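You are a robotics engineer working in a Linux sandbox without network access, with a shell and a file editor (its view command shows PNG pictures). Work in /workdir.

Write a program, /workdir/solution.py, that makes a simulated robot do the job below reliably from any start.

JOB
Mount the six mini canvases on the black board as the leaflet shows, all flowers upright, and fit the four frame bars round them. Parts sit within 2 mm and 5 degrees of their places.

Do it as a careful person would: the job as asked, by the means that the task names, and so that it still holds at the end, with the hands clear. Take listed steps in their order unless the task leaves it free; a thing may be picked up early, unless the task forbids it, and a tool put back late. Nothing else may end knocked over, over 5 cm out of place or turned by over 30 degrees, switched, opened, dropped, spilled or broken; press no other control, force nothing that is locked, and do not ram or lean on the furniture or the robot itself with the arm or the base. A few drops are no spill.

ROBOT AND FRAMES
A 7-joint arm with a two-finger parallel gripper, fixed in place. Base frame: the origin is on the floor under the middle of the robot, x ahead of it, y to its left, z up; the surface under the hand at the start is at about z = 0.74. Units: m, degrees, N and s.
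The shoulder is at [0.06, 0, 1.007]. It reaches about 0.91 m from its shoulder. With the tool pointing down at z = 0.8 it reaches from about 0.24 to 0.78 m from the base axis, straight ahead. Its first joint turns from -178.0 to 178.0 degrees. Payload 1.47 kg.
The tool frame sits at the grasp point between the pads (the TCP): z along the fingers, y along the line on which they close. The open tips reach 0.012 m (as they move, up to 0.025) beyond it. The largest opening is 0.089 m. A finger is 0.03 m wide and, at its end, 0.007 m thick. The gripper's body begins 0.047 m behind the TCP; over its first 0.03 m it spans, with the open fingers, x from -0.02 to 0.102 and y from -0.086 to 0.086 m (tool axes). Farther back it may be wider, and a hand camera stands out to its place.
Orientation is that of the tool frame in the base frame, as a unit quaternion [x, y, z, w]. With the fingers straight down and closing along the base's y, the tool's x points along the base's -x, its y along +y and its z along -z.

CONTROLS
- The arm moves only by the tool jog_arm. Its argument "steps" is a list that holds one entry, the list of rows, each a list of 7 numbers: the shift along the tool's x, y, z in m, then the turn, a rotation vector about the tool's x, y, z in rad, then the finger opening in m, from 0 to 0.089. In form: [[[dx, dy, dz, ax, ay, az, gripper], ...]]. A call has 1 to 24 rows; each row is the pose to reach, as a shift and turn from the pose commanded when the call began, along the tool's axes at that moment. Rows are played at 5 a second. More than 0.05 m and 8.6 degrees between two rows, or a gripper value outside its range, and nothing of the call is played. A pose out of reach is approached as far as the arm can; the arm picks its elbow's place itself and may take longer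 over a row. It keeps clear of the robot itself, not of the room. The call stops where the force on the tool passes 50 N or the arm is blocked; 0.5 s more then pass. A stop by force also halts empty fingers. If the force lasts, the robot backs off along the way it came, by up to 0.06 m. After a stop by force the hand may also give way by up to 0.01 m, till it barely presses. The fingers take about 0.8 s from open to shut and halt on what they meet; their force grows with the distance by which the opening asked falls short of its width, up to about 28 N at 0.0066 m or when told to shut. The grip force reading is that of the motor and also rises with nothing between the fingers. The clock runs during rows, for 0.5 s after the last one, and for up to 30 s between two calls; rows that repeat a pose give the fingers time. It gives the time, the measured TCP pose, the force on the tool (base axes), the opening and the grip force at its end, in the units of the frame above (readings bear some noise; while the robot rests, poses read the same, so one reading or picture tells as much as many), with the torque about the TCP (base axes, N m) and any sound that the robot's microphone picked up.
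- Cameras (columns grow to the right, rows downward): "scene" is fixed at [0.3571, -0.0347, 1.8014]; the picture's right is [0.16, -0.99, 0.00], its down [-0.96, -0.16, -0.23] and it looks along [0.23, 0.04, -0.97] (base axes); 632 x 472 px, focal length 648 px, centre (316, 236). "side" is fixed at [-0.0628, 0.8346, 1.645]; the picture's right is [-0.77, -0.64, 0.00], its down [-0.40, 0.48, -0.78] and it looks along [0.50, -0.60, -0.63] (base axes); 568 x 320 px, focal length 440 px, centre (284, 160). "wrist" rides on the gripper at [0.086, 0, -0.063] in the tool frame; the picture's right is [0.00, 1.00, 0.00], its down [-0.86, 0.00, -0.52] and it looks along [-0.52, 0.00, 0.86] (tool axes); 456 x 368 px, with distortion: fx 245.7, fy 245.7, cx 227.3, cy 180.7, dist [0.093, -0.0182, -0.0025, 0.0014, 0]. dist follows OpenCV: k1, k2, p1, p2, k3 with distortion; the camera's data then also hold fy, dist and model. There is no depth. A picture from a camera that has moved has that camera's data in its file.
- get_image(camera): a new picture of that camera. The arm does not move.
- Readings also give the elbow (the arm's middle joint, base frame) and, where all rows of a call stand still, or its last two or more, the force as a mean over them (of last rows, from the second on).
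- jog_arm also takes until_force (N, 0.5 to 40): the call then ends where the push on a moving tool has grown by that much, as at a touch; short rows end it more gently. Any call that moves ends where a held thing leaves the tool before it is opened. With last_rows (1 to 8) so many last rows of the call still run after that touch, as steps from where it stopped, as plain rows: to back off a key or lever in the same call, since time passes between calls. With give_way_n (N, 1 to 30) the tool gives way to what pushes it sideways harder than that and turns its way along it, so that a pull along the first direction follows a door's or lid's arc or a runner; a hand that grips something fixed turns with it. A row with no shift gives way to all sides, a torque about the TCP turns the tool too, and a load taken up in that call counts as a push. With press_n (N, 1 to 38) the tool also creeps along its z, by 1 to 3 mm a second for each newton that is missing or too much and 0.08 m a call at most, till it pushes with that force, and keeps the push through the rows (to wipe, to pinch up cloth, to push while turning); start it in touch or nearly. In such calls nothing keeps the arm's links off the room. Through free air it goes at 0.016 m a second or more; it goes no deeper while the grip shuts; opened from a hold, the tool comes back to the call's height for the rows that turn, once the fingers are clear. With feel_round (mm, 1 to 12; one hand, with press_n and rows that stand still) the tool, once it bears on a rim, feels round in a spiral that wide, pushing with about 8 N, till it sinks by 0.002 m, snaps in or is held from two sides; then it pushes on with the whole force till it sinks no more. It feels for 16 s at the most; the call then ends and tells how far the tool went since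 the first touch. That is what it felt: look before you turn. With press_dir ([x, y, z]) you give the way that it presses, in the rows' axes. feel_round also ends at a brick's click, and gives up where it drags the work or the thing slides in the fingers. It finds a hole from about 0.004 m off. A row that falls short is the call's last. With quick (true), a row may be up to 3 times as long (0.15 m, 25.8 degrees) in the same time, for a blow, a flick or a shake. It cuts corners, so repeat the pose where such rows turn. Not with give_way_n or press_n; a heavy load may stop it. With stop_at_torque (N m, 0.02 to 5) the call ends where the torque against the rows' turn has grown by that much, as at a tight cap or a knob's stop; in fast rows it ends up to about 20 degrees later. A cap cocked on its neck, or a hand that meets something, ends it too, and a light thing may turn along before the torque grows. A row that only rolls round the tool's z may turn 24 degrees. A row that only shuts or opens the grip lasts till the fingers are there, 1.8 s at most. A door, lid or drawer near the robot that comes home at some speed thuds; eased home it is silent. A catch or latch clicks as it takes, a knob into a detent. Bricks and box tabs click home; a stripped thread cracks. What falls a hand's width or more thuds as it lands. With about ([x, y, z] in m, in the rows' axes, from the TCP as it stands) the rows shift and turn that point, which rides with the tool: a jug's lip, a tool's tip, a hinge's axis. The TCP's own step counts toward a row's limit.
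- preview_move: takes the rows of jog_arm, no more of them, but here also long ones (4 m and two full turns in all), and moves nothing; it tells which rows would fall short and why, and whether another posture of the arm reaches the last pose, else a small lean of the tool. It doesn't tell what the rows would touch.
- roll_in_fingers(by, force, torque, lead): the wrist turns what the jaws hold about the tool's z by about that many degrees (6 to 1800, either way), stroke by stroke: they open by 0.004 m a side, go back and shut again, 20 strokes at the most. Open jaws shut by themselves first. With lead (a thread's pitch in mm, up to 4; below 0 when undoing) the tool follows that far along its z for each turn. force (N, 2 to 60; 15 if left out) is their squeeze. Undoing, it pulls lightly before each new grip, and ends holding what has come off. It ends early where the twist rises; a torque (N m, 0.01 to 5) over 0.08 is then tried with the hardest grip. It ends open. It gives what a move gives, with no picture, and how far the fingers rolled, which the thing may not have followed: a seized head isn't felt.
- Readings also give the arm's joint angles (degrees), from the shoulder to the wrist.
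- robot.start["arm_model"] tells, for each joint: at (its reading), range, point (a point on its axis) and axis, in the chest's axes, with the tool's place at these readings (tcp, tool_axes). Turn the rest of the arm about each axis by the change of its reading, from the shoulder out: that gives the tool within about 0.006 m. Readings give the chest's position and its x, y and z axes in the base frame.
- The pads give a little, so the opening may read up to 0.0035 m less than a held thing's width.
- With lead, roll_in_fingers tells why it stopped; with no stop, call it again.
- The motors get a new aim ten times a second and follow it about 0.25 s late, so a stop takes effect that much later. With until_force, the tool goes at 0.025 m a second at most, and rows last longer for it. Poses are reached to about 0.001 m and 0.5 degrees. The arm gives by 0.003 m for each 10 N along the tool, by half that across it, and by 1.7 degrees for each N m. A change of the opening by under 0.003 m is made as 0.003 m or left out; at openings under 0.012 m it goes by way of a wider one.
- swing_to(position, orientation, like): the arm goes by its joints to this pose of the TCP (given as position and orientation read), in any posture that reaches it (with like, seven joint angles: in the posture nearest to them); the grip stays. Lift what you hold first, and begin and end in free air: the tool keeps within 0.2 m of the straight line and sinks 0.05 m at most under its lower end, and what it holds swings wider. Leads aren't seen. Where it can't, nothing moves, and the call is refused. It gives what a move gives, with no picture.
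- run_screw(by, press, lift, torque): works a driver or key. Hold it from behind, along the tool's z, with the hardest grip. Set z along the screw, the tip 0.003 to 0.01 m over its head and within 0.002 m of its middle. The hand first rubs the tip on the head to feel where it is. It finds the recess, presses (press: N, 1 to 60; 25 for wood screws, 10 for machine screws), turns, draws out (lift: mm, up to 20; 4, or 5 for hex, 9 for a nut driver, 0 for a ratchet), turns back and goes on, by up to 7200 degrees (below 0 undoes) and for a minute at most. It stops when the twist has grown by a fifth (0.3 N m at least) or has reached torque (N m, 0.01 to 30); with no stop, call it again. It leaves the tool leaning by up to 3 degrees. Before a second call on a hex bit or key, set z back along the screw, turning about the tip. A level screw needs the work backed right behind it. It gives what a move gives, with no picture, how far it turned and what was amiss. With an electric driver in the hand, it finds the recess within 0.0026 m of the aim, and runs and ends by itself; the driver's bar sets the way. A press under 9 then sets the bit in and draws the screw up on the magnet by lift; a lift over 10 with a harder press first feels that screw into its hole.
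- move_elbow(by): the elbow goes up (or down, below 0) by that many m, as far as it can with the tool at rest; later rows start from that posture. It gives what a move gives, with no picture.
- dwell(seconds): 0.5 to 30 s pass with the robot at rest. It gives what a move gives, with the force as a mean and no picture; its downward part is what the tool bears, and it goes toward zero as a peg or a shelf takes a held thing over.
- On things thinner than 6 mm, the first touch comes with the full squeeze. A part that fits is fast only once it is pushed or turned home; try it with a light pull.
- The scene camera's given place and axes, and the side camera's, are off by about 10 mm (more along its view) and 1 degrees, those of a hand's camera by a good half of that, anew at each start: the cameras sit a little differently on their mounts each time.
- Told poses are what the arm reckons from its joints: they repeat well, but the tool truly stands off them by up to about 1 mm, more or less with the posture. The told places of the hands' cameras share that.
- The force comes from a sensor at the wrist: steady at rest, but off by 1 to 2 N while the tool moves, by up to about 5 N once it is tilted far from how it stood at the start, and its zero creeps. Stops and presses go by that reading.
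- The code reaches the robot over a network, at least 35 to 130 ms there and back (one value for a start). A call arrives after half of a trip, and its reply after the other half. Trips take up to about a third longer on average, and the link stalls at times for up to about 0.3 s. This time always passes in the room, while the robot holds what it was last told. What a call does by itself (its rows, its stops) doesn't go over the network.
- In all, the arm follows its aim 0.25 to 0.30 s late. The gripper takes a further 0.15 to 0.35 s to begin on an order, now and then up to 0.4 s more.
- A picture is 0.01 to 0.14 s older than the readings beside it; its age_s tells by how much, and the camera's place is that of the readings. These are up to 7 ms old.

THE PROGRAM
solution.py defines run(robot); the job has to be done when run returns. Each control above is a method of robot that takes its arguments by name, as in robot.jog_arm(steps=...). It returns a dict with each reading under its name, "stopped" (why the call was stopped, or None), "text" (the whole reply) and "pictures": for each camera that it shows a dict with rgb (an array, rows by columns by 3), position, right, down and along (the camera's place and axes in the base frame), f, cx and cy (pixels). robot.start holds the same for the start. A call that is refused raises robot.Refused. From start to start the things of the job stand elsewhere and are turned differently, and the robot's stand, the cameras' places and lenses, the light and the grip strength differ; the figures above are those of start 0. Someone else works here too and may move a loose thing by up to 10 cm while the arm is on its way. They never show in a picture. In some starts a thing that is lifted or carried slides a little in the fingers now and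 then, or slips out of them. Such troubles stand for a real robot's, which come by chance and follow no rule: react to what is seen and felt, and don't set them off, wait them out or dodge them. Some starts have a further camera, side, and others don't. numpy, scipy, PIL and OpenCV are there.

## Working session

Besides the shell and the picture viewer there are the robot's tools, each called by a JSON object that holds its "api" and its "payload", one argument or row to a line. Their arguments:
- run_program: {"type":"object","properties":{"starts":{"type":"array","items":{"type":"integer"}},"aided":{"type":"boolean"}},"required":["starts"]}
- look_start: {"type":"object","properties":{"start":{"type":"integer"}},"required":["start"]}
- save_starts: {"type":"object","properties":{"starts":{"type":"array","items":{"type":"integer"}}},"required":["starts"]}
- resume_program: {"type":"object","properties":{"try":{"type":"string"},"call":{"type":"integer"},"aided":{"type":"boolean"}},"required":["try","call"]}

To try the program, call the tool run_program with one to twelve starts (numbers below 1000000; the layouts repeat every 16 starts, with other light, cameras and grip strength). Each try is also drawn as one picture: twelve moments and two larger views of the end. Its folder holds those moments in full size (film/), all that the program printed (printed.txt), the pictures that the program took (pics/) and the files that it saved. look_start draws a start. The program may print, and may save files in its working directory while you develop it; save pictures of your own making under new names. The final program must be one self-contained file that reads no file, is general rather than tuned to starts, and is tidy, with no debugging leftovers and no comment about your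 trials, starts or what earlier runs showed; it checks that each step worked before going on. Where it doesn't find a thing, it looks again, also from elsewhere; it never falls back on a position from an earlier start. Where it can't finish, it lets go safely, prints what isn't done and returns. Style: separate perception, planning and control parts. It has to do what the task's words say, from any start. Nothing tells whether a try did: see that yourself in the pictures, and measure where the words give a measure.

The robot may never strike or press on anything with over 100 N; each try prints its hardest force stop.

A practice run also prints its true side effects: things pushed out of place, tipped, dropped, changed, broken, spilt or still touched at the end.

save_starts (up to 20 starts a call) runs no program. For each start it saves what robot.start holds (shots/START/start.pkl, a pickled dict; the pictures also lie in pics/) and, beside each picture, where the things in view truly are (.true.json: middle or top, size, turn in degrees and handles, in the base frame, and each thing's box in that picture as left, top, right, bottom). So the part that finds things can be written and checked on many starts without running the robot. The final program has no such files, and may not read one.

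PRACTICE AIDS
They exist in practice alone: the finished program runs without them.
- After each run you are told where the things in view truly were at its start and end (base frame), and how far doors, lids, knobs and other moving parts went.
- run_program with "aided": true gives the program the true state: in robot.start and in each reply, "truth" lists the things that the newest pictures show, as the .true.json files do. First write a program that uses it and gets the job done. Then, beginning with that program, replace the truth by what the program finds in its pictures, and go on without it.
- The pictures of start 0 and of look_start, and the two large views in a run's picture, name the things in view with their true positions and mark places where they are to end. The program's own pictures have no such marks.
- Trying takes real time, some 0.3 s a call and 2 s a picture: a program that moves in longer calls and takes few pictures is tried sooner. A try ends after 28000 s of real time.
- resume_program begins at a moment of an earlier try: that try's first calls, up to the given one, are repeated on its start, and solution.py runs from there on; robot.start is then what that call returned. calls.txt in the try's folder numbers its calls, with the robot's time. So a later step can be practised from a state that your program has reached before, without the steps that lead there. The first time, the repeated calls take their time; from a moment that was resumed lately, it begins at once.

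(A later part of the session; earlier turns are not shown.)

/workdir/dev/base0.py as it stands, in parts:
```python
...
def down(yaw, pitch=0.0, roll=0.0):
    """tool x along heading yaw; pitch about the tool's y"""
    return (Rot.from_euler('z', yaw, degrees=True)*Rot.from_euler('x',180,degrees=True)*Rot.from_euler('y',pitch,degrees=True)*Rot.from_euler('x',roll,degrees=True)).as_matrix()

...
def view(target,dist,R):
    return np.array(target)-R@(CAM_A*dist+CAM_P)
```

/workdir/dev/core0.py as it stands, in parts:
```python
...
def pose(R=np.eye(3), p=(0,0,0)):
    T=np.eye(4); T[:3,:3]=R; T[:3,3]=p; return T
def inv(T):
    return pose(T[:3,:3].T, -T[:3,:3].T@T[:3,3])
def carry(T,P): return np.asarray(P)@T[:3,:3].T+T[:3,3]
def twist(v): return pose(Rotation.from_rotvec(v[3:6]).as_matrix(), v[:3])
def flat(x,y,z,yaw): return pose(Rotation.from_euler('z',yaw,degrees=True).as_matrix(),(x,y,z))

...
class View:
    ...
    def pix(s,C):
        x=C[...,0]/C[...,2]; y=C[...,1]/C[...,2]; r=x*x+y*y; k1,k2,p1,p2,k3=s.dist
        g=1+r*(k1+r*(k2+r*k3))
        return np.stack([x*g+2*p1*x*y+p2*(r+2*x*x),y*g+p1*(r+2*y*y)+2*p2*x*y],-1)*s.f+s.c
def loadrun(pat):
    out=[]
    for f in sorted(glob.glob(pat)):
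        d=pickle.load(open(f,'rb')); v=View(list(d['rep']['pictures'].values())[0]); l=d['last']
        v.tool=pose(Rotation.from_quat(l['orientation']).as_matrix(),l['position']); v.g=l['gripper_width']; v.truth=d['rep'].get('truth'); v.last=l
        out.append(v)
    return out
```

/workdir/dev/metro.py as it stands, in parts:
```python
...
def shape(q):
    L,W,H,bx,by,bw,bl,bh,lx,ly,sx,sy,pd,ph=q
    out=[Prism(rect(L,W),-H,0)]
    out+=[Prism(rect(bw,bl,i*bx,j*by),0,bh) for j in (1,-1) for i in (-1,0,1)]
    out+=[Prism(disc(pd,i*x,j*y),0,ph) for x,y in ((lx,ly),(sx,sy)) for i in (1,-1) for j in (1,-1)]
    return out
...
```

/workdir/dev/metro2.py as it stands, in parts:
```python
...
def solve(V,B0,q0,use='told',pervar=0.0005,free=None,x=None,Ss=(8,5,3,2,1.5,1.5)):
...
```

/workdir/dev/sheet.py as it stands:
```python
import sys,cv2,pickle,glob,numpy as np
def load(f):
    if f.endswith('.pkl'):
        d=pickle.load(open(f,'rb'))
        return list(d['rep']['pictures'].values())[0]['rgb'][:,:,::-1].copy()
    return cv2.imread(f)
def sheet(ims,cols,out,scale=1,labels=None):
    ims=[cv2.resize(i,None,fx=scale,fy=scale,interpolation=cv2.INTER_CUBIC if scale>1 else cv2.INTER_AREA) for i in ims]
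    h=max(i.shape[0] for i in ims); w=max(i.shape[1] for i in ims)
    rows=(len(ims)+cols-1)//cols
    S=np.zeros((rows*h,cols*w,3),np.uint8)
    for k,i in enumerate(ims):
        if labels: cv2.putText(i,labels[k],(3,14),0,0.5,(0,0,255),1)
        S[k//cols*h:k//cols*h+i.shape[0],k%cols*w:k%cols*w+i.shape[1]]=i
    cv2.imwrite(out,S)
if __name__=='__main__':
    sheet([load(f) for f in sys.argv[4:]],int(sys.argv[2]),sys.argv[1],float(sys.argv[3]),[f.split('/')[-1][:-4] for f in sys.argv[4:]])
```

{"api": "run_program", "payload": {
  "starts": [16,17,18,19,20,21,22,23],
  "aided": true
}}

```text
start 16: the program ran to its end; ended at 12 s after 8 calls; force stops 0; side effects: none; picture: runs/006_start16/film.png
truly, at the start (base frame, m): backing board middle [0.604, 0.009, 0.753], turned -176.0 degrees; blue mini canvas middle [0.66, 0.301, 0.753], turned -88.0 degrees; teal mini canvas middle [0.516, 0.218, 0.753], turned -87.0 degrees; green mini canvas middle [0.657, 0.381, 0.753], turned -90.0 degrees; yellow mini canvas middle [0.551, 0.297, 0.753], turned -112.0 degrees; orange mini canvas middle [0.557, 0.378, 0.753], turned 90.0 degrees; pink mini canvas middle [0.699, 0.209, 0.753], turned -156.0 degrees; long frame bar middle [0.575, -0.179, 0.761], turned -176.0 degrees; short frame bar middle [0.606, -0.21, 0.761], turned -177.0 degrees; long frame bar middle [0.608, -0.26, 0.761], turned 3.0 degrees; short frame bar middle [0.593, -0.343, 0.76], turned -161.0 degrees; frame bar board middle [0.607, -0.235, 0.743], turned -87.0 degrees; red painting t-shirt middle [0.556, -0.528, 0.775], its own corners (two of the hem, then the upper outer ends) [[0.497, -0.553, 0.741], [0.547, -0.506, 0.741], [0.662, -0.539, 0.741], [0.581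, -0.568, 0.741]], the middle of its top edge [0.572, -0.55, 0.817], 17% lying open
truly, at the end (base frame, m): backing board middle [0.604, 0.009, 0.753], turned -176.0 degrees; blue mini canvas middle [0.66, 0.301, 0.753], turned -88.0 degrees; teal mini canvas middle [0.516, 0.218, 0.753], turned -87.0 degrees; green mini canvas middle [0.657, 0.381, 0.753], turned -90.0 degrees; yellow mini canvas middle [0.551, 0.297, 0.753], turned -112.0 degrees; orange mini canvas middle [0.557, 0.378, 0.753], turned 90.0 degrees; pink mini canvas middle [0.699, 0.209, 0.753], turned -156.0 degrees; long frame bar middle [0.575, -0.179, 0.761], turned -176.0 degrees; short frame bar middle [0.606, -0.21, 0.761], turned -177.0 degrees; long frame bar middle [0.608, -0.26, 0.761], turned 3.0 degrees; short frame bar middle [0.593, -0.343, 0.76], turned -161.0 degrees; frame bar board middle [0.607, -0.235, 0.743], turned -87.0 degrees; red painting t-shirt middle [0.556, -0.528, 0.775], its own corners (two of the hem, then the upper outer ends) [[0.497, -0.553, 0.741], [0.547, -0.506, 0.741], [0.662, -0.539, 0.741], [0.581, -0.568, 0.741]], the middle of its top edge [0.572, -0.55, 0.817], 17% lying open
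[26.0, -20.4, -25.5, 140.4, -18.0, 27.8, 12.9] 3.4
[0.54, 0.0001, 1.0114] [25.6, -20.3, -25.1, 140.4, -18.2, 27.9, 13.8]
[0.5414, 0.3002, 1.0118] [31.9, 1.4, 5.0, 117.4, -29.5, 39.5, 56.6]
[0.5386, -0.2997, 1.0119] [57.7, -10.8, -91.3, 119.2, 11.7, 35.4, -43.8]

start 17: the program ran to its end; ended at 12 s after 8 calls; force stops 0; side effects: none; picture: runs/006_start17/film.png
truly, at the start (base frame, m): backing board middle [0.578, -0.009, 0.753], turned -170.0 degrees; blue mini canvas middle [0.669, 0.285, 0.753], turned -93.0 degrees; teal mini canvas middle [0.557, 0.184, 0.753], turned 63.0 degrees; green mini canvas middle [0.673, 0.365, 0.753], turned -95.0 degrees; yellow mini canvas middle [0.462, 0.299, 0.747], turned -103.0 degrees; orange mini canvas middle [0.573, 0.37, 0.753], turned 85.0 degrees; pink mini canvas middle [0.692, 0.199, 0.753], turned 116.0 degrees; long frame bar middle [0.542, -0.189, 0.761], turned 177.0 degrees; short frame bar middle [0.61, -0.233, 0.761], turned 179.0 degrees; long frame bar middle [0.609, -0.283, 0.761], turned -1.0 degrees; short frame bar middle [0.58, -0.327, 0.761], turned -179.0 degrees; frame bar board middle [0.61, -0.258, 0.743], turned -91.0 degrees; float frame leaflet middle [0.877, 0.003, 0.873], turned -86.0 degrees
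truly, at the end (base frame, m): backing board middle [0.578, -0.009, 0.753], turned -170.0 degrees; blue mini canvas middle [0.669, 0.285, 0.753], turned -93.0 degrees; teal mini canvas middle [0.557, 0.184, 0.753], turned 63.0 degrees; green mini canvas middle [0.673, 0.365, 0.753], turned -95.0 degrees; yellow mini canvas middle [0.462, 0.299, 0.747], turned -103.0 degrees; orange mini canvas middle [0.573, 0.37, 0.753], turned 85.0 degrees; pink mini canvas middle [0.692, 0.199, 0.753], turned 116.0 degrees; long frame bar middle [0.542, -0.189, 0.761], turned 177.0 degrees; short frame bar middle [0.61, -0.233, 0.761], turned 179.0 degrees; long frame bar middle [0.609, -0.283, 0.761], turned -1.0 degrees; short frame bar middle [0.58, -0.327, 0.761], turned -179.0 degrees; frame bar board middle [0.61, -0.258, 0.743], turned -91.0 degrees; red painting t-shirt middle [0.556, -0.528, 0.775], its own corners (two of the hem, then the upper outer ends) [[0.497, -0.553, 0.741], [0.547, -0.506, 0.741], [0.662, -0.539, 0.741], [0.581, -0.568, 0.741]], the middle of its top edge [0.572, -0.55, 0.817], 17% lying open
[27.3, -20.6, -26.8, 140.2, -18.9, 28.2, 13.6] 4.1
[0.54, 0.0002, 1.0114] [27.0, -20.5, -26.4, 140.2, -19.3, 28.3, 14.4]
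[0.5403, 0.2999, 1.0115] [33.5, 1.3, 3.3, 117.5, -29.5, 39.6, 56.5]
[0.5397, -0.2999, 1.0111] [58.8, -11.3, -92.2, 119.1, 10.7, 35.2, -43.2]

start 18: the program ran to its end; ended at 11 s after 8 calls; force stops 0; side effects: none; picture: runs/006_start18/film.png
truly, at the start (base frame, m): backing board middle [0.619, -0.007, 0.753], turned -91.0 degrees; blue mini canvas middle [0.657, 0.28, 0.753], turned -88.0 degrees; teal mini canvas middle [0.559, 0.197, 0.753], turned 94.0 degrees; green mini canvas middle [0.654, 0.36, 0.753], turned -90.0 degrees; yellow mini canvas middle [0.557, 0.277, 0.753], turned -88.0 degrees; orange mini canvas middle [0.481, 0.353, 0.751], turned -60.0 degrees; pink mini canvas middle [0.659, 0.2, 0.753], turned 94.0 degrees; long frame bar middle [0.597, -0.186, 0.761], turned -179.0 degrees; short frame bar middle [0.597, -0.236, 0.761], turned -179.0 degrees; long frame bar middle [0.598, -0.286, 0.761], turned 1.0 degrees; short frame bar middle [0.599, -0.336, 0.761], turned 1.0 degrees; mini canvas board middle [0.607, 0.279, 0.743], turned -88.0 degrees; yellow towel middle [0.585, 0.536, 0.762], its own corners [[0.529, 0.581, 0.741], [0.491, 0.496, 0.768], [0.517, 0.469, 0.741], [0.724, 0.474, 0.743]], 28% lying open
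truly, at the end (base frame, m): backing board middle [0.619, -0.007, 0.753], turned -91.0 degrees; blue mini canvas middle [0.657, 0.28, 0.753], turned -88.0 degrees; teal mini canvas middle [0.559, 0.197, 0.753], turned 94.0 degrees; green mini canvas middle [0.654, 0.36, 0.753], turned -90.0 degrees; yellow mini canvas middle [0.557, 0.277, 0.753], turned -88.0 degrees; orange mini canvas middle [0.481, 0.353, 0.751], turned -60.0 degrees; pink mini canvas middle [0.659, 0.2, 0.753], turned 94.0 degrees; long frame bar middle [0.597, -0.186, 0.761], turned -179.0 degrees; short frame bar middle [0.597, -0.236, 0.761], turned -179.0 degrees; long frame bar middle [0.598, -0.286, 0.761], turned 1.0 degrees; short frame bar middle [0.599, -0.336, 0.761], turned 1.0 degrees; frame bar board middle [0.598, -0.261, 0.743], turned -89.0 degrees; red painting t-shirt middle [0.556, -0.528, 0.775], its own corners (two of the hem, then the upper outer ends) [[0.497, -0.553, 0.741], [0.547, -0.506, 0.741], [0.662, -0.539, 0.741], [0.581, -0.568, 0.741]], the middle of its top edge [0.572, -0.55, 0.817], 17% lying open
[25.8, -20.3, -25.2, 140.3, -17.8, 28.0, 13.1] 3.6
[0.54, -0.0004, 1.0112] [25.8, -20.3, -25.3, 140.3, -17.7, 28.0, 12.8]
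[0.5398, 0.2997, 1.0114] [31.9, 1.1, 4.8, 117.8, -29.2, 39.2, 56.0]
[0.5398, -0.3008, 1.0112] [59.5, -11.6, -93.0, 118.9, 10.4, 35.4, -43.4]

start 19: the program ran to its end; ended at 11 s after 8 calls; force stops 0; side effects: none; picture: runs/006_start19/film.png
truly, at the start (base frame, m): backing board middle [0.513, -0.045, 0.753], turned 17.0 degrees; blue mini canvas middle [0.655, 0.24, 0.753], turned -90.0 degrees; teal mini canvas middle [0.547, 0.141, 0.753], turned 106.0 degrees; green mini canvas middle [0.655, 0.32, 0.753], turned -92.0 degrees; yellow mini canvas middle [0.555, 0.24, 0.753], turned -90.0 degrees; orange mini canvas middle [0.537, 0.325, 0.753], turned -149.0 degrees; pink mini canvas middle [0.707, 0.143, 0.752], turned -163.0 degrees; long frame bar middle [0.602, -0.246, 0.761], turned 173.0 degrees; short frame bar middle [0.596, -0.296, 0.761], turned 173.0 degrees; long frame bar middle [0.59, -0.345, 0.761], turned -7.0 degrees; short frame bar middle [0.628, -0.409, 0.761], turned 11.0 degrees; frame bar board middle [0.593, -0.321, 0.743], turned -97.0 degrees; red painting t-shirt middle [0.556, -0.578, 0.775], its own corners (two of the hem, then the upper outer ends) [[0.497, -0.603, 0.741], [0.547, -0.556, 0.741], [0.662, -0.589, 0.741], [0.581, -0.618, 0.741]], the middle of its top edge [0.572, -0.6, 0.817], 17% lying open
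truly, at the end (base frame, m): backing board middle [0.513, -0.045, 0.753], turned 17.0 degrees; blue mini canvas middle [0.655, 0.24, 0.753], turned -90.0 degrees; teal mini canvas middle [0.547, 0.141, 0.753], turned 106.0 degrees; green mini canvas middle [0.655, 0.32, 0.753], turned -92.0 degrees; yellow mini canvas middle [0.555, 0.24, 0.753], turned -90.0 degrees; orange mini canvas middle [0.537, 0.325, 0.753], turned -149.0 degrees; pink mini canvas middle [0.707, 0.143, 0.752], turned -163.0 degrees; long frame bar middle [0.602, -0.246, 0.761], turned 173.0 degrees; short frame bar middle [0.596, -0.296, 0.761], turned 173.0 degrees; long frame bar middle [0.59, -0.345, 0.761], turned -7.0 degrees; short frame bar middle [0.628, -0.409, 0.761], turned 11.0 degrees; frame bar board middle [0.593, -0.321, 0.743], turned -97.0 degrees; red painting t-shirt middle [0.556, -0.578, 0.775], its own corners (two of the hem, then the upper outer ends) [[0.497, -0.603, 0.741], [0.547, -0.556, 0.741], [0.662, -0.589, 0.741], [0.581, -0.618, 0.741]], the middle of its top edge [0.572, -0.6, 0.817], 17% lying open
[26.8, -20.4, -26.1, 140.0, -18.3, 28.6, 13.4] 3.1
[0.54, -0.0006, 1.0111] [26.4, -20.5, -26.0, 140.6, -18.8, 27.4, 13.7]
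[0.5407, 0.2994, 1.0113] [32.4, 1.1, 4.4, 118.0, -30.1, 38.9, 56.8]
[0.5405, -0.3004, 1.0116] [59.1, -11.7, -92.5, 119.1, 10.8, 34.9, -43.6]

start 20: the program ran to its end; ended at 11 s after 8 calls; force stops 0; side effects: none; picture: runs/006_start20/film.png
truly, at the start (base frame, m): backing board middle [0.526, 0.022, 0.753], turned -1.0 degrees; blue mini canvas middle [0.655, 0.29, 0.753], turned -90.0 degrees; teal mini canvas middle [0.543, 0.197, 0.753], turned 114.0 degrees; green mini canvas middle [0.616, 0.384, 0.753], turned 112.0 degrees; yellow mini canvas middle [0.555, 0.29, 0.753], turned -90.0 degrees; orange mini canvas middle [0.463, 0.361, 0.747], turned -150.0 degrees; pink mini canvas middle [0.704, 0.2, 0.753], turned -9.0 degrees; long frame bar middle [0.605, -0.172, 0.761], turned 176.0 degrees; short frame bar middle [0.563, -0.224, 0.761], turned -1.0 degrees; long frame bar middle [0.599, -0.272, 0.761], turned -4.0 degrees; short frame bar middle [0.596, -0.322, 0.761], turned -4.0 degrees; frame bar board middle [0.6, -0.247, 0.743], turned -94.0 degrees; red painting t-shirt middle [0.556, -0.528, 0.775], its own corners (two of the hem, then the upper outer ends) [[0.497, -0.553, 0.741], [0.547, -0.506, 0.741], [0.662, -0.539, 0.741], [0.581, -0.568, 0.741]], the middle of its top edge [0.572, -0.55, 0.817], 17% lying open
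truly, at the end (base frame, m): backing board middle [0.526, 0.022, 0.753], turned -1.0 degrees; blue mini canvas middle [0.655, 0.29, 0.753], turned -90.0 degrees; teal mini canvas middle [0.543, 0.197, 0.753], turned 114.0 degrees; green mini canvas middle [0.616, 0.384, 0.753], turned 112.0 degrees; yellow mini canvas middle [0.555, 0.29, 0.753], turned -90.0 degrees; orange mini canvas middle [0.463, 0.361, 0.747], turned -150.0 degrees; pink mini canvas middle [0.704, 0.2, 0.753], turned -9.0 degrees; long frame bar middle [0.605, -0.172, 0.761], turned 176.0 degrees; short frame bar middle [0.563, -0.224, 0.761], turned -1.0 degrees; long frame bar middle [0.599, -0.272, 0.761], turned -4.0 degrees; short frame bar middle [0.596, -0.322, 0.761], turned -4.0 degrees; frame bar board middle [0.6, -0.247, 0.743], turned -94.0 degrees; red painting t-shirt middle [0.556, -0.528, 0.775], its own corners (two of the hem, then the upper outer ends) [[0.497, -0.553, 0.741], [0.547, -0.506, 0.741], [0.662, -0.539, 0.741], [0.581, -0.568, 0.741]], the middle of its top edge [0.572, -0.55, 0.817], 17% lying open
[25.2, -20.3, -24.7, 140.5, -17.8, 27.7, 13.0] 3.3
[0.5401, 0.0, 1.0114] [25.4, -20.1, -24.8, 140.1, -17.3, 28.4, 12.6]
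[0.5407, 0.2998, 1.0124] [31.8, 1.2, 5.0, 117.4, -28.9, 39.6, 55.6]
[0.5403, -0.2999, 1.0114] [60.3, -10.8, -93.9, 118.7, 11.6, 35.8, -44.0]

start 21: the program ran to its end; ended at 12 s after 8 calls; force stops 0; side effects: none; picture: runs/006_start21/film.png
truly, at the start (base frame, m): backing board middle [0.608, 0.002, 0.753], turned -92.0 degrees; blue mini canvas middle [0.655, 0.29, 0.753], turned -90.0 degrees; teal mini canvas middle [0.548, 0.19, 0.753], turned -100.0 degrees; green mini canvas middle [0.655, 0.37, 0.753], turned -92.0 degrees; yellow mini canvas middle [0.464, 0.344, 0.747], turned -175.0 degrees; orange mini canvas middle [0.551, 0.353, 0.753], turned -89.0 degrees; pink mini canvas middle [0.672, 0.18, 0.753], turned -115.0 degrees; long frame bar middle [0.6, -0.191, 0.761], turned 175.0 degrees; short frame bar middle [0.595, -0.24, 0.761], turned 175.0 degrees; long frame bar middle [0.591, -0.29, 0.761], turned -5.0 degrees; short frame bar middle [0.629, -0.347, 0.761], turned -16.0 degrees; frame bar board middle [0.593, -0.265, 0.743], turned -95.0 degrees; red painting t-shirt middle [0.556, -0.528, 0.775], its own corners (two of the hem, then the upper outer ends) [[0.497, -0.553, 0.741], [0.547, -0.506, 0.741], [0.662, -0.539, 0.741], [0.581, -0.568, 0.741]], the middle of its top edge [0.572, -0.55, 0.817], 17% lying open
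truly, at the end (base frame, m): backing board middle [0.608, 0.002, 0.753], turned -92.0 degrees; blue mini canvas middle [0.655, 0.29, 0.753], turned -90.0 degrees; teal mini canvas middle [0.548, 0.19, 0.753], turned -100.0 degrees; green mini canvas middle [0.655, 0.37, 0.753], turned -92.0 degrees; yellow mini canvas middle [0.464, 0.344, 0.747], turned -175.0 degrees; orange mini canvas middle [0.551, 0.353, 0.753], turned -89.0 degrees; pink mini canvas middle [0.672, 0.18, 0.753], turned -115.0 degrees; long frame bar middle [0.6, -0.191, 0.761], turned 175.0 degrees; short frame bar middle [0.595, -0.24, 0.761], turned 175.0 degrees; long frame bar middle [0.591, -0.29, 0.761], turned -5.0 degrees; short frame bar middle [0.629, -0.347, 0.761], turned -16.0 degrees; frame bar board middle [0.593, -0.265, 0.743], turned -95.0 degrees; red painting t-shirt middle [0.556, -0.528, 0.775], its own corners (two of the hem, then the upper outer ends) [[0.497, -0.553, 0.741], [0.547, -0.506, 0.741], [0.662, -0.539, 0.741], [0.581, -0.568, 0.741]], the middle of its top edge [0.572, -0.55, 0.817], 17% lying open
[24.9, -20.1, -24.5, 140.4, -17.3, 27.7, 12.6] 3.6
[0.5405, -0.0001, 1.0114] [24.9, -20.1, -24.5, 140.4, -17.3, 27.7, 12.7]
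[0.5396, 0.3003, 1.0118] [30.8, 1.0, 6.1, 117.9, -29.6, 39.2, 56.5]
[0.5394, -0.3005, 1.0116] [59.6, -11.0, -93.2, 118.8, 11.9, 35.7, -44.4]

start 22: the program ran to its end; ended at 11 s after 8 calls; force stops 0; side effects: none; picture: runs/006_start22/film.png
truly, at the start (base frame, m): backing board middle [0.678, -0.053, 0.753], turned -91.0 degrees; blue mini canvas middle [0.689, 0.21, 0.753], turned -171.0 degrees; teal mini canvas middle [0.555, 0.136, 0.753], turned 130.0 degrees; green mini canvas middle [0.712, 0.315, 0.753], turned -95.0 degrees; yellow mini canvas middle [0.583, 0.231, 0.753], turned 82.0 degrees; orange mini canvas middle [0.612, 0.32, 0.753], turned 85.0 degrees; pink mini canvas middle [0.762, 0.119, 0.751], turned 70.0 degrees; long frame bar middle [0.643, -0.254, 0.761], turned -173.0 degrees; short frame bar middle [0.675, -0.287, 0.761], turned -173.0 degrees; long frame bar middle [0.655, -0.353, 0.761], turned 7.0 degrees; short frame bar middle [0.661, -0.403, 0.761], turned 7.0 degrees; frame bar board middle [0.652, -0.328, 0.743], turned -83.0 degrees
truly, at the end (base frame, m): backing board middle [0.678, -0.053, 0.753], turned -91.0 degrees; blue mini canvas middle [0.689, 0.21, 0.753], turned -171.0 degrees; teal mini canvas middle [0.555, 0.136, 0.753], turned 130.0 degrees; green mini canvas middle [0.712, 0.315, 0.753], turned -95.0 degrees; yellow mini canvas middle [0.583, 0.231, 0.753], turned 82.0 degrees; orange mini canvas middle [0.612, 0.32, 0.753], turned 85.0 degrees; pink mini canvas middle [0.762, 0.119, 0.751], turned 70.0 degrees; long frame bar middle [0.643, -0.254, 0.761], turned -173.0 degrees; short frame bar middle [0.675, -0.287, 0.761], turned -173.0 degrees; long frame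 bar middle [0.655, -0.353, 0.761], turned 7.0 degrees; short frame bar middle [0.661, -0.403, 0.761], turned 7.0 degrees; frame bar board middle [0.652, -0.328, 0.743], turned -83.0 degrees; red painting t-shirt middle [0.606, -0.578, 0.775], its own corners (two of the hem, then the upper outer ends) [[0.547, -0.603, 0.741], [0.597, -0.556, 0.741], [0.712, -0.589, 0.741], [0.631, -0.618, 0.741]], the middle of its top edge [0.622, -0.6, 0.817], 17% lying open
[26.4, -20.3, -25.8, 140.2, -18.2, 28.2, 13.2] 3.4
[0.5396, -0.0004, 1.0121] [26.3, -20.5, -25.8, 140.2, -18.2, 28.3, 13.2]
[0.5403, 0.2996, 1.0123] [32.6, 1.1, 4.2, 117.6, -29.1, 39.4, 55.9]
[0.5397, -0.3012, 1.0122] [59.6, -11.2, -93.2, 118.7, 11.2, 35.7, -43.9]

start 23: the program ran to its end; ended at 11 s after 8 calls; force stops 0; side effects: none; picture: runs/006_start23/film.png
truly, at the start (base frame, m): backing board middle [0.658, 0.004, 0.753], turned 86.0 degrees; blue mini canvas middle [0.655, 0.29, 0.753], turned -90.0 degrees; teal mini canvas middle [0.55, 0.184, 0.753], turned -51.0 degrees; green mini canvas middle [0.655, 0.37, 0.753], turned -92.0 degrees; yellow mini canvas middle [0.555, 0.29, 0.753], turned -90.0 degrees; orange mini canvas middle [0.555, 0.37, 0.753], turned 88.0 degrees; pink mini canvas middle [0.661, 0.18, 0.753], turned 104.0 degrees; long frame bar middle [0.594, -0.176, 0.761], turned 179.0 degrees; short frame bar middle [0.593, -0.226, 0.761], turned 179.0 degrees; long frame bar middle [0.592, -0.276, 0.761], turned -1.0 degrees; short frame bar middle [0.591, -0.326, 0.761], turned -1.0 degrees; frame bar board middle [0.593, -0.251, 0.743], turned -91.0 degrees; red painting t-shirt middle [0.556, -0.528, 0.775], its own corners (two of the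 hem, then the upper outer ends) [[0.497, -0.553, 0.741], [0.547, -0.506, 0.741], [0.662, -0.539, 0.741], [0.581, -0.568, 0.741]], the middle of its top edge [0.572, -0.55, 0.817], 17% lying open
truly, at the end (base frame, m): backing board middle [0.658, 0.004, 0.753], turned 86.0 degrees; blue mini canvas middle [0.655, 0.29, 0.753], turned -90.0 degrees; teal mini canvas middle [0.55, 0.184, 0.753], turned -51.0 degrees; green mini canvas middle [0.655, 0.37, 0.753], turned -92.0 degrees; yellow mini canvas middle [0.555, 0.29, 0.753], turned -90.0 degrees; orange mini canvas middle [0.555, 0.37, 0.753], turned 88.0 degrees; pink mini canvas middle [0.661, 0.18, 0.753], turned 104.0 degrees; long frame bar middle [0.594, -0.176, 0.761], turned 179.0 degrees; short frame bar middle [0.593, -0.226, 0.761], turned 179.0 degrees; long frame bar middle [0.592, -0.276, 0.761], turned -1.0 degrees; short frame bar middle [0.591, -0.326, 0.761], turned -1.0 degrees; frame bar board middle [0.593, -0.251, 0.743], turned -91.0 degrees; red painting t-shirt middle [0.556, -0.528, 0.775], its own corners (two of the hem, then the upper outer ends) [[0.497, -0.553, 0.741], [0.547, -0.506, 0.741], [0.662, -0.539, 0.741], [0.581, -0.568, 0.741]], the middle of its top edge [0.572, -0.55, 0.817], 17% lying open
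[26.2, -20.3, -25.8, 140.3, -18.1, 28.0, 13.1] 3.4
[0.5404, -0.0002, 1.0117] [26.2, -20.4, -25.8, 140.3, -18.0, 28.0, 13.2]
[0.5399, 0.3004, 1.0115] [32.3, 1.1, 4.5, 117.8, -29.3, 39.1, 56.3]
[0.5397, -0.2998, 1.0118] [58.8, -11.7, -92.2, 119.0, 10.5, 35.4, -43.3]
```

```bash
cd /workdir
python3 dev/sheet.py view/a.png 4 1 runs/006_start1[6-9]/p002*.pkl runs/006_start2[0-3]/p001*.pkl runs/006_start1[6-9]/p003*.pkl; grep -h -o '{"name": "float frame leaflet[^}]*}' shots/*/pics/*.json | sort -u | cut -c33-150; grep -h -o '{"name": "mini canvas board[^}]*}' shots/*/pics/*.json | head -1; grep -ho '"name": "[^"]*"' shots/*/pics/*.true.json | sort | uniq -c
```

```text
{"name": "mini canvas board", "centre": [0.62, 0.288, 0.743], "size": [0.24, 0.2, 0.006], "yaw": -93.0, "tilt": 0, "foot_top_z": [0.74, 0.746], "box": [75, 106, 256, 263]}
     48 "name": "backing board"
     48 "name": "blue mini canvas"
     21 "name": "frame bar board"
     48 "name": "green mini canvas"
     96 "name": "long frame bar"
     24 "name": "mini canvas board"
     48 "name": "orange mini canvas"
     48 "name": "pink mini canvas"
      9 "name": "red painting t-shirt"
     96 "name": "short frame bar"
     48 "name": "teal mini canvas"
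     48 "name": "yellow mini canvas"
      9 "name": "yellow towel"
```

View /workdir/view/a.png

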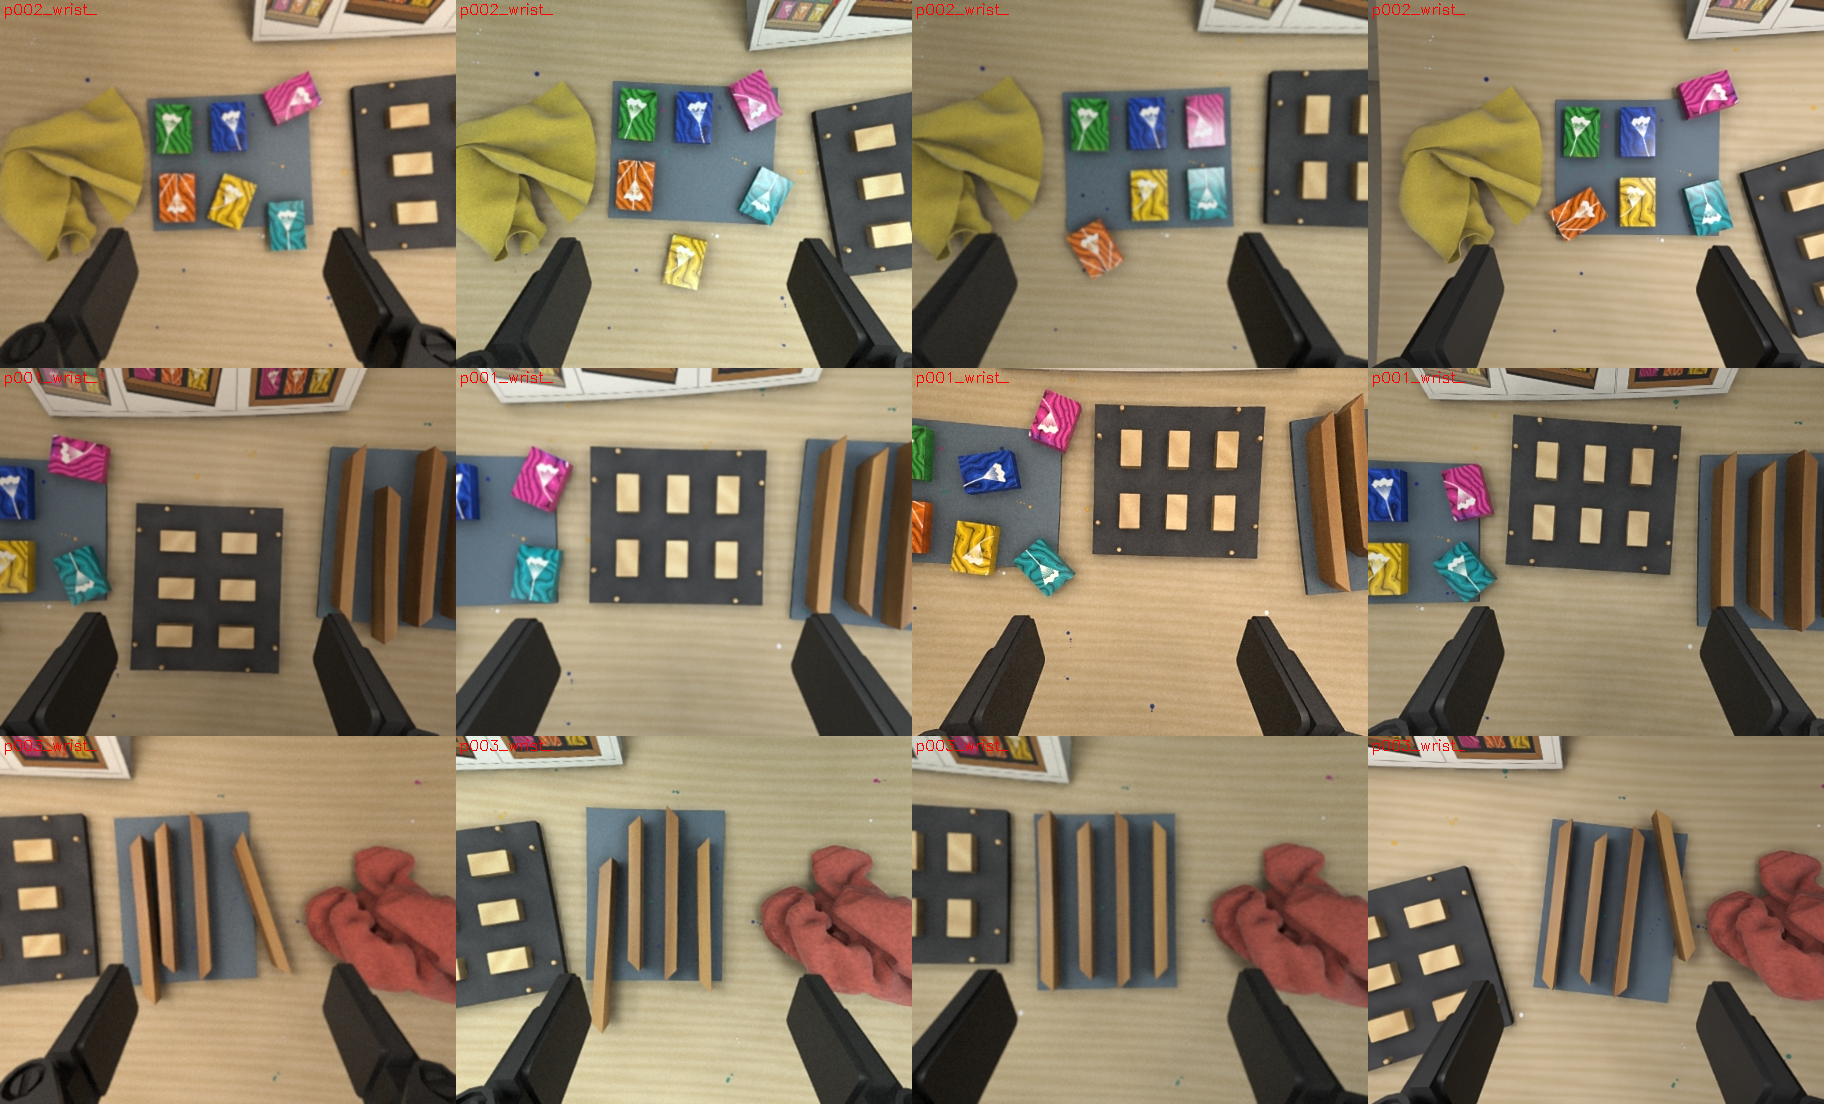

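```bash
cd /workdir/dev; cat > stats.py <<'EOF'
from core0 import *
import json
seen=set()
for f in sorted(glob.glob('../runs/*/p0*.pkl')):
    for t in pickle.load(open(f,'rb'))['rep'].get('truth',[]):
        if 'leaflet' in t['name'] and (f.split('/')[2]) not in seen: seen.add(f.split('/')[2]); print(f.split('/')[2],t)
np.set_printoptions(precision=2,suppress=True,linewidth=170)
acc={}
for s in range(16,24):
    for v in loadrun(f'../runs/006_start{s}/p00[123]*.pkl'):
        med=np.median(v.rgb.reshape(-1,3),0)
        L=np.log(v.rgb+4); 
        h=cv2.cvtColor(v.rgb/255,cv2.COLOR_RGB2HSV)
        m=(h[...,0]>15)&(h[...,0]<65)&(h[...,1]>.12)&(h[...,1]<.48)&(h[...,2]>.3); tab=np.median(v.rgb[m],0)
        acc.setdefault('tablergb',[]).append(tab)
        N=cv2.cvtColor(v.rgb/tab.astype(np.float32)*np.float32([.70,.62,.48]),cv2.COLOR_RGB2HSV)
        acc.setdefault('table',[]).append(np.percentile(N[m],[2,50,98],axis=0).T.ravel())
        for t in v.truth:
            if 'size' not in t or 'leaflet' in t['name']: continue
            T=flat(*t['centre'],t['yaw']); sz=np.array(t['size'])
            g=np.stack(np.meshgrid(np.linspace(-.3,.3,15),np.linspace(-.3,.3,15),[.5]),-1).reshape(-1,3)*sz
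            if 'bar' in t['name'] and 'board' not in t['name']: g[:,1]*=.1
            C=carry(inv(v.told)@T,g); 
            if np.abs(C[:,0]/C[:,2]).max()>.45: continue
            uv=v.pix(C).round().astype(int)
            if uv.min()<0 or uv[:,1].max()>367: continue
            px=N[uv[:,1],uv[:,0]]
            if 'mini canvas' in t['name'] and 'board' not in t['name']: px=px[px[:,1]>np.percentile(px[:,1],40)]
            acc.setdefault(t['name'][-9:] if t['name'].endswith('bar') else t['name'],[]).append(np.median(px,0))
for k,a in acc.items(): a=np.array(a); print(k.ljust(20),len(a),a.min(0),np.median(a,0),a.max(0))
EOF
python3 stats.py
```

```text
003_start0 {'name': 'float frame leaflet', 'centre': [0.882, 0.054, 0.873], 'size': [0.42, 0.193, 0.265], 'yaw': -91.0, 'tilt': 0, 'foot_top_z': [0.74, 1.005]}
004_start9 {'name': 'float frame leaflet', 'centre': [0.88, 0.045, 0.873], 'size': [0.42, 0.193, 0.265], 'yaw': -86.0, 'tilt': 0, 'foot_top_z': [0.74, 1.005]}
005_start9 {'name': 'float frame leaflet', 'centre': [0.88, 0.045, 0.873], 'size': [0.42, 0.193, 0.265], 'yaw': -86.0, 'tilt': 0, 'foot_top_z': [0.74, 1.005]}
006_start16 {'name': 'float frame leaflet', 'centre': [0.882, 0.054, 0.873], 'size': [0.42, 0.193, 0.265], 'yaw': -91.0, 'tilt': 0, 'foot_top_z': [0.74, 1.005]}
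006_start17 {'name': 'float frame leaflet', 'centre': [0.877, 0.003, 0.873], 'size': [0.42, 0.193, 0.265], 'yaw': -86.0, 'tilt': 0, 'foot_top_z': [0.74, 1.005]}
006_start18 {'name': 'float frame leaflet', 'centre': [0.871, -0.005, 0.873], 'size': [0.42, 0.193, 0.265], 'yaw': -93.0, 'tilt': 0, 'foot_top_z': [0.74, 1.005]}
006_start19 {'name': 'float frame leaflet', 'centre': [0.89, -0.039, 0.873], 'size': [0.42, 0.193, 0.265], 'yaw': -89.0, 'tilt': 0, 'foot_top_z': [0.74, 1.005]}
006_start20 {'name': 'float frame leaflet', 'centre': [0.869, 0.037, 0.873], 'size': [0.42, 0.193, 0.265], 'yaw': -88.0, 'tilt': 0, 'foot_top_z': [0.74, 1.005]}
006_start21 {'name': 'float frame leaflet', 'centre': [0.883, 0.028, 0.873], 'size': [0.42, 0.193, 0.265], 'yaw': -86.0, 'tilt': 0, 'foot_top_z': [0.74, 1.005]}
006_start22 {'name': 'float frame leaflet', 'centre': [0.932, -0.012, 0.873], 'size': [0.42, 0.193, 0.265], 'yaw': -90.0, 'tilt': 0, 'foot_top_z': [0.74, 1.005]}
006_start23 {'name': 'float frame leaflet', 'centre': [0.894, 0.026, 0.873], 'size': [0.42, 0.193, 0.265], 'yaw': -88.0, 'tilt': 0, 'foot_top_z': [0.74, 1.005]}
tablergb             24 [139. 118.  89.] [182.5 157.  121.5] [219. 185. 142.]
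table                24 [26.92 37.22 39.84  0.06  0.31  0.37  0.26  0.7   0.81] [30.84 38.46 42.19  0.24  0.31  0.42  0.39  0.7   0.88] [35.54 39.75 47.88  0.27  0.32  0.51  0.47  0.7   0.95]
backing board        8 [35.86  0.05  0.25] [37.69  0.07  0.27] [40.3   0.1   0.28]
blue mini canvas     8 [224.97   0.51   0.55] [226.7    0.65   0.6 ] [229.45   0.72   0.65]
teal mini canvas     6 [178.8    0.3    0.61] [181.93   0.45   0.68] [182.87   0.63   0.74]
green mini canvas    8 [116.93   0.59   0.47] [119.45   0.6    0.49] [120.56   0.63   0.52]
yellow mini canvas   8 [44.83  0.53  0.78] [45.88  0.76  0.85] [46.78  0.84  0.89]
orange mini canvas   8 [21.79  0.68  0.73] [24.33  0.82  0.78] [25.36  0.84  0.81]
pink mini canvas     7 [330.87   0.31   0.74] [332.28   0.57   0.83] [336.08   0.68   0.93]
mini canvas board    8 [199.57   0.15   0.45] [201.8    0.17   0.47] [206.23   0.18   0.51]
frame bar            32 [28.29  0.32  0.25] [30.76  0.49  0.66] [33.61  0.57  0.8 ]
frame bar board      8 [31.3   0.11  0.27] [176.22   0.15   0.3 ] [199.33   0.38   0.36]
```

```bash
cd /workdir/dev; cat > metro3.py <<'EOF'
from metro2 import *
from base0 import down, view
B=np.array([0.54,0.071,0.755]); L=[]
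for yaw in (-150,-90,-30,30,90,150):
    L.append((B,0.24,down(yaw,22))); L.append((B,0.22,down(yaw,0)))
    d=np.array([np.cos(np.radians(yaw)),np.sin(np.radians(yaw)),0]); L.append((B+0.05*d,0.14,down(yaw,0)))
cmd=[pose(R,view(t,d,R)) for t,d,R in L]
np.set_printoptions(precision=2,suppress=True,linewidth=150)
for v,c in zip(V,cmd):
    t=v.told@inv(MOUNT)
    print((v.tool[:3,3]-c[:3,3])*1000,(t[:3,3]-c[:3,3])*1000,np.degrees(Rotation.from_matrix(v.tool[:3,:3]@c[:3,:3].T).as_rotvec()),np.degrees(Rotation.from_matrix(t[:3,:3]@c[:3,:3].T).as_rotvec()))
with contextlib.redirect_stdout(io.StringIO()): x,T,R,o=solve(V,flat(.54,.071,.755,-13),S0,pervar=.002)
sol=shape(S0+x[12:26])
for nm,P in (('told',[v.told@inv(MOUNT) for v in V]),('tool',[v.tool for v in V]),('cmd',cmd),('mean',[pose((v.told@inv(MOUNT))[:3,:3],((v.told@inv(MOUNT))[:3,3]+v.tool[:3,3])/2) for v in V])):
    G=np.array([[i*.08,j*.08,0] for i in (-1,0,1) for j in (-1,0,1)])
    def res(z): return np.concatenate([(carry(p@MOUNT@twist(z[:6])@t,G)-carry(flat(.54,.071,.755,-13)@twist(z[6:]),G)).ravel() for p,t in zip(P,T)])
    r=least_squares(res,np.zeros(12)).fun.reshape(18,9,3)*1000; print(nm,r.mean(1).std(0),r.std((0,1)))
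EOF
python3 metro3.py
```

```text
[0.44 0.73 0.7 ] [-0.19  0.88  0.87] [ 0.21  0.   -0.41] [ 0.2  -0.09 -0.3 ]
[0.21 0.48 0.4 ] [-0.38  0.74  0.28] [ 0.44  0.12 -0.09] [ 0.51  0.14 -0.09]
[-0.17  1.06  0.4 ] [-0.81  1.17  0.57] [ 0.41  0.23 -0.09] [ 0.52  0.16 -0.06]
[0.3  0.36 1.  ] [-0.21  0.72  1.15] [ 0.65  0.13 -0.19] [ 0.66  0.05 -0.27]
[-0.2   0.16 -0.1 ] [-1.1   0.53  0.13] [ 0.24 -0.08 -0.  ] [ 0.29 -0.17  0.  ]
[-0.6   0.72  0.1 ] [-1.08  0.96  0.19] [ 0.24 -0.08 -0.  ] [ 0.27 -0.13 -0.05]
[-0.14  0.93  0.7 ] [-0.56  1.13  0.64] [ 0.21  0.09 -0.09] [ 0.19  0.06 -0.1 ]
[-0.51  0.18  0.8 ] [-0.39  0.57  0.91] [ 0.47 -0.01 -0.27] [ 0.46 -0.09 -0.27]
[-0.43  0.86 -0.1 ] [-1.13  0.88  0.3 ] [ 0.47 -0.01 -0.27] [ 0.42 -0.08 -0.25]
[0.26 0.07 1.  ] [-0.31  0.29  0.77] [ 0.39 -0.21 -0.07] [ 0.34 -0.19  0.03]
[-0.41  0.12  0.6 ] [-0.86  0.59  0.75] [ 0.5 -0.1 -0.2] [ 0.54 -0.1  -0.21]
[-0.13  0.74  0.8 ] [-0.68  0.95  0.84] [ 0.58  0.04 -0.2 ] [ 0.57 -0.09 -0.21]
[-0.5   0.34  0.5 ] [-1.24  0.55  0.28] [0.33 0.   0.  ] [ 0.32 -0.05  0.  ]
[0.3  0.84 0.5 ] [-0.24  0.83  0.37] [ 0.16  0.   -0.16] [ 0.21  0.02 -0.2 ]
[0.1  1.28 1.2 ] [-0.4   1.34  0.87] [ 0.24  0.08 -0.16] [ 0.27  0.04 -0.23]
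[0.14 0.47 0.4 ] [-0.46  0.93  0.44] [ 0.06 -0.05 -0.01] [ 0.1  -0.11 -0.1 ]
[-0.09  0.72  1.1 ] [-0.43  0.92  0.86] [ 0.22 -0.06 -0.13] [ 0.22 -0.04 -0.09]
[-0.17  1.44  0.4 ] [-0.48  1.65  0.29] [ 0.25  0.05 -0.13] [ 0.22  0.02 -0.08]
told [0.24 0.14 0.24] [0.24 0.14 0.27]
tool [0.17 0.18 0.2 ] [0.18 0.19 0.24]
cmd [0.32 0.3  0.34] [0.34 0.33 0.4 ]
mean [0.16 0.13 0.2 ] [0.17 0.13 0.24]
```

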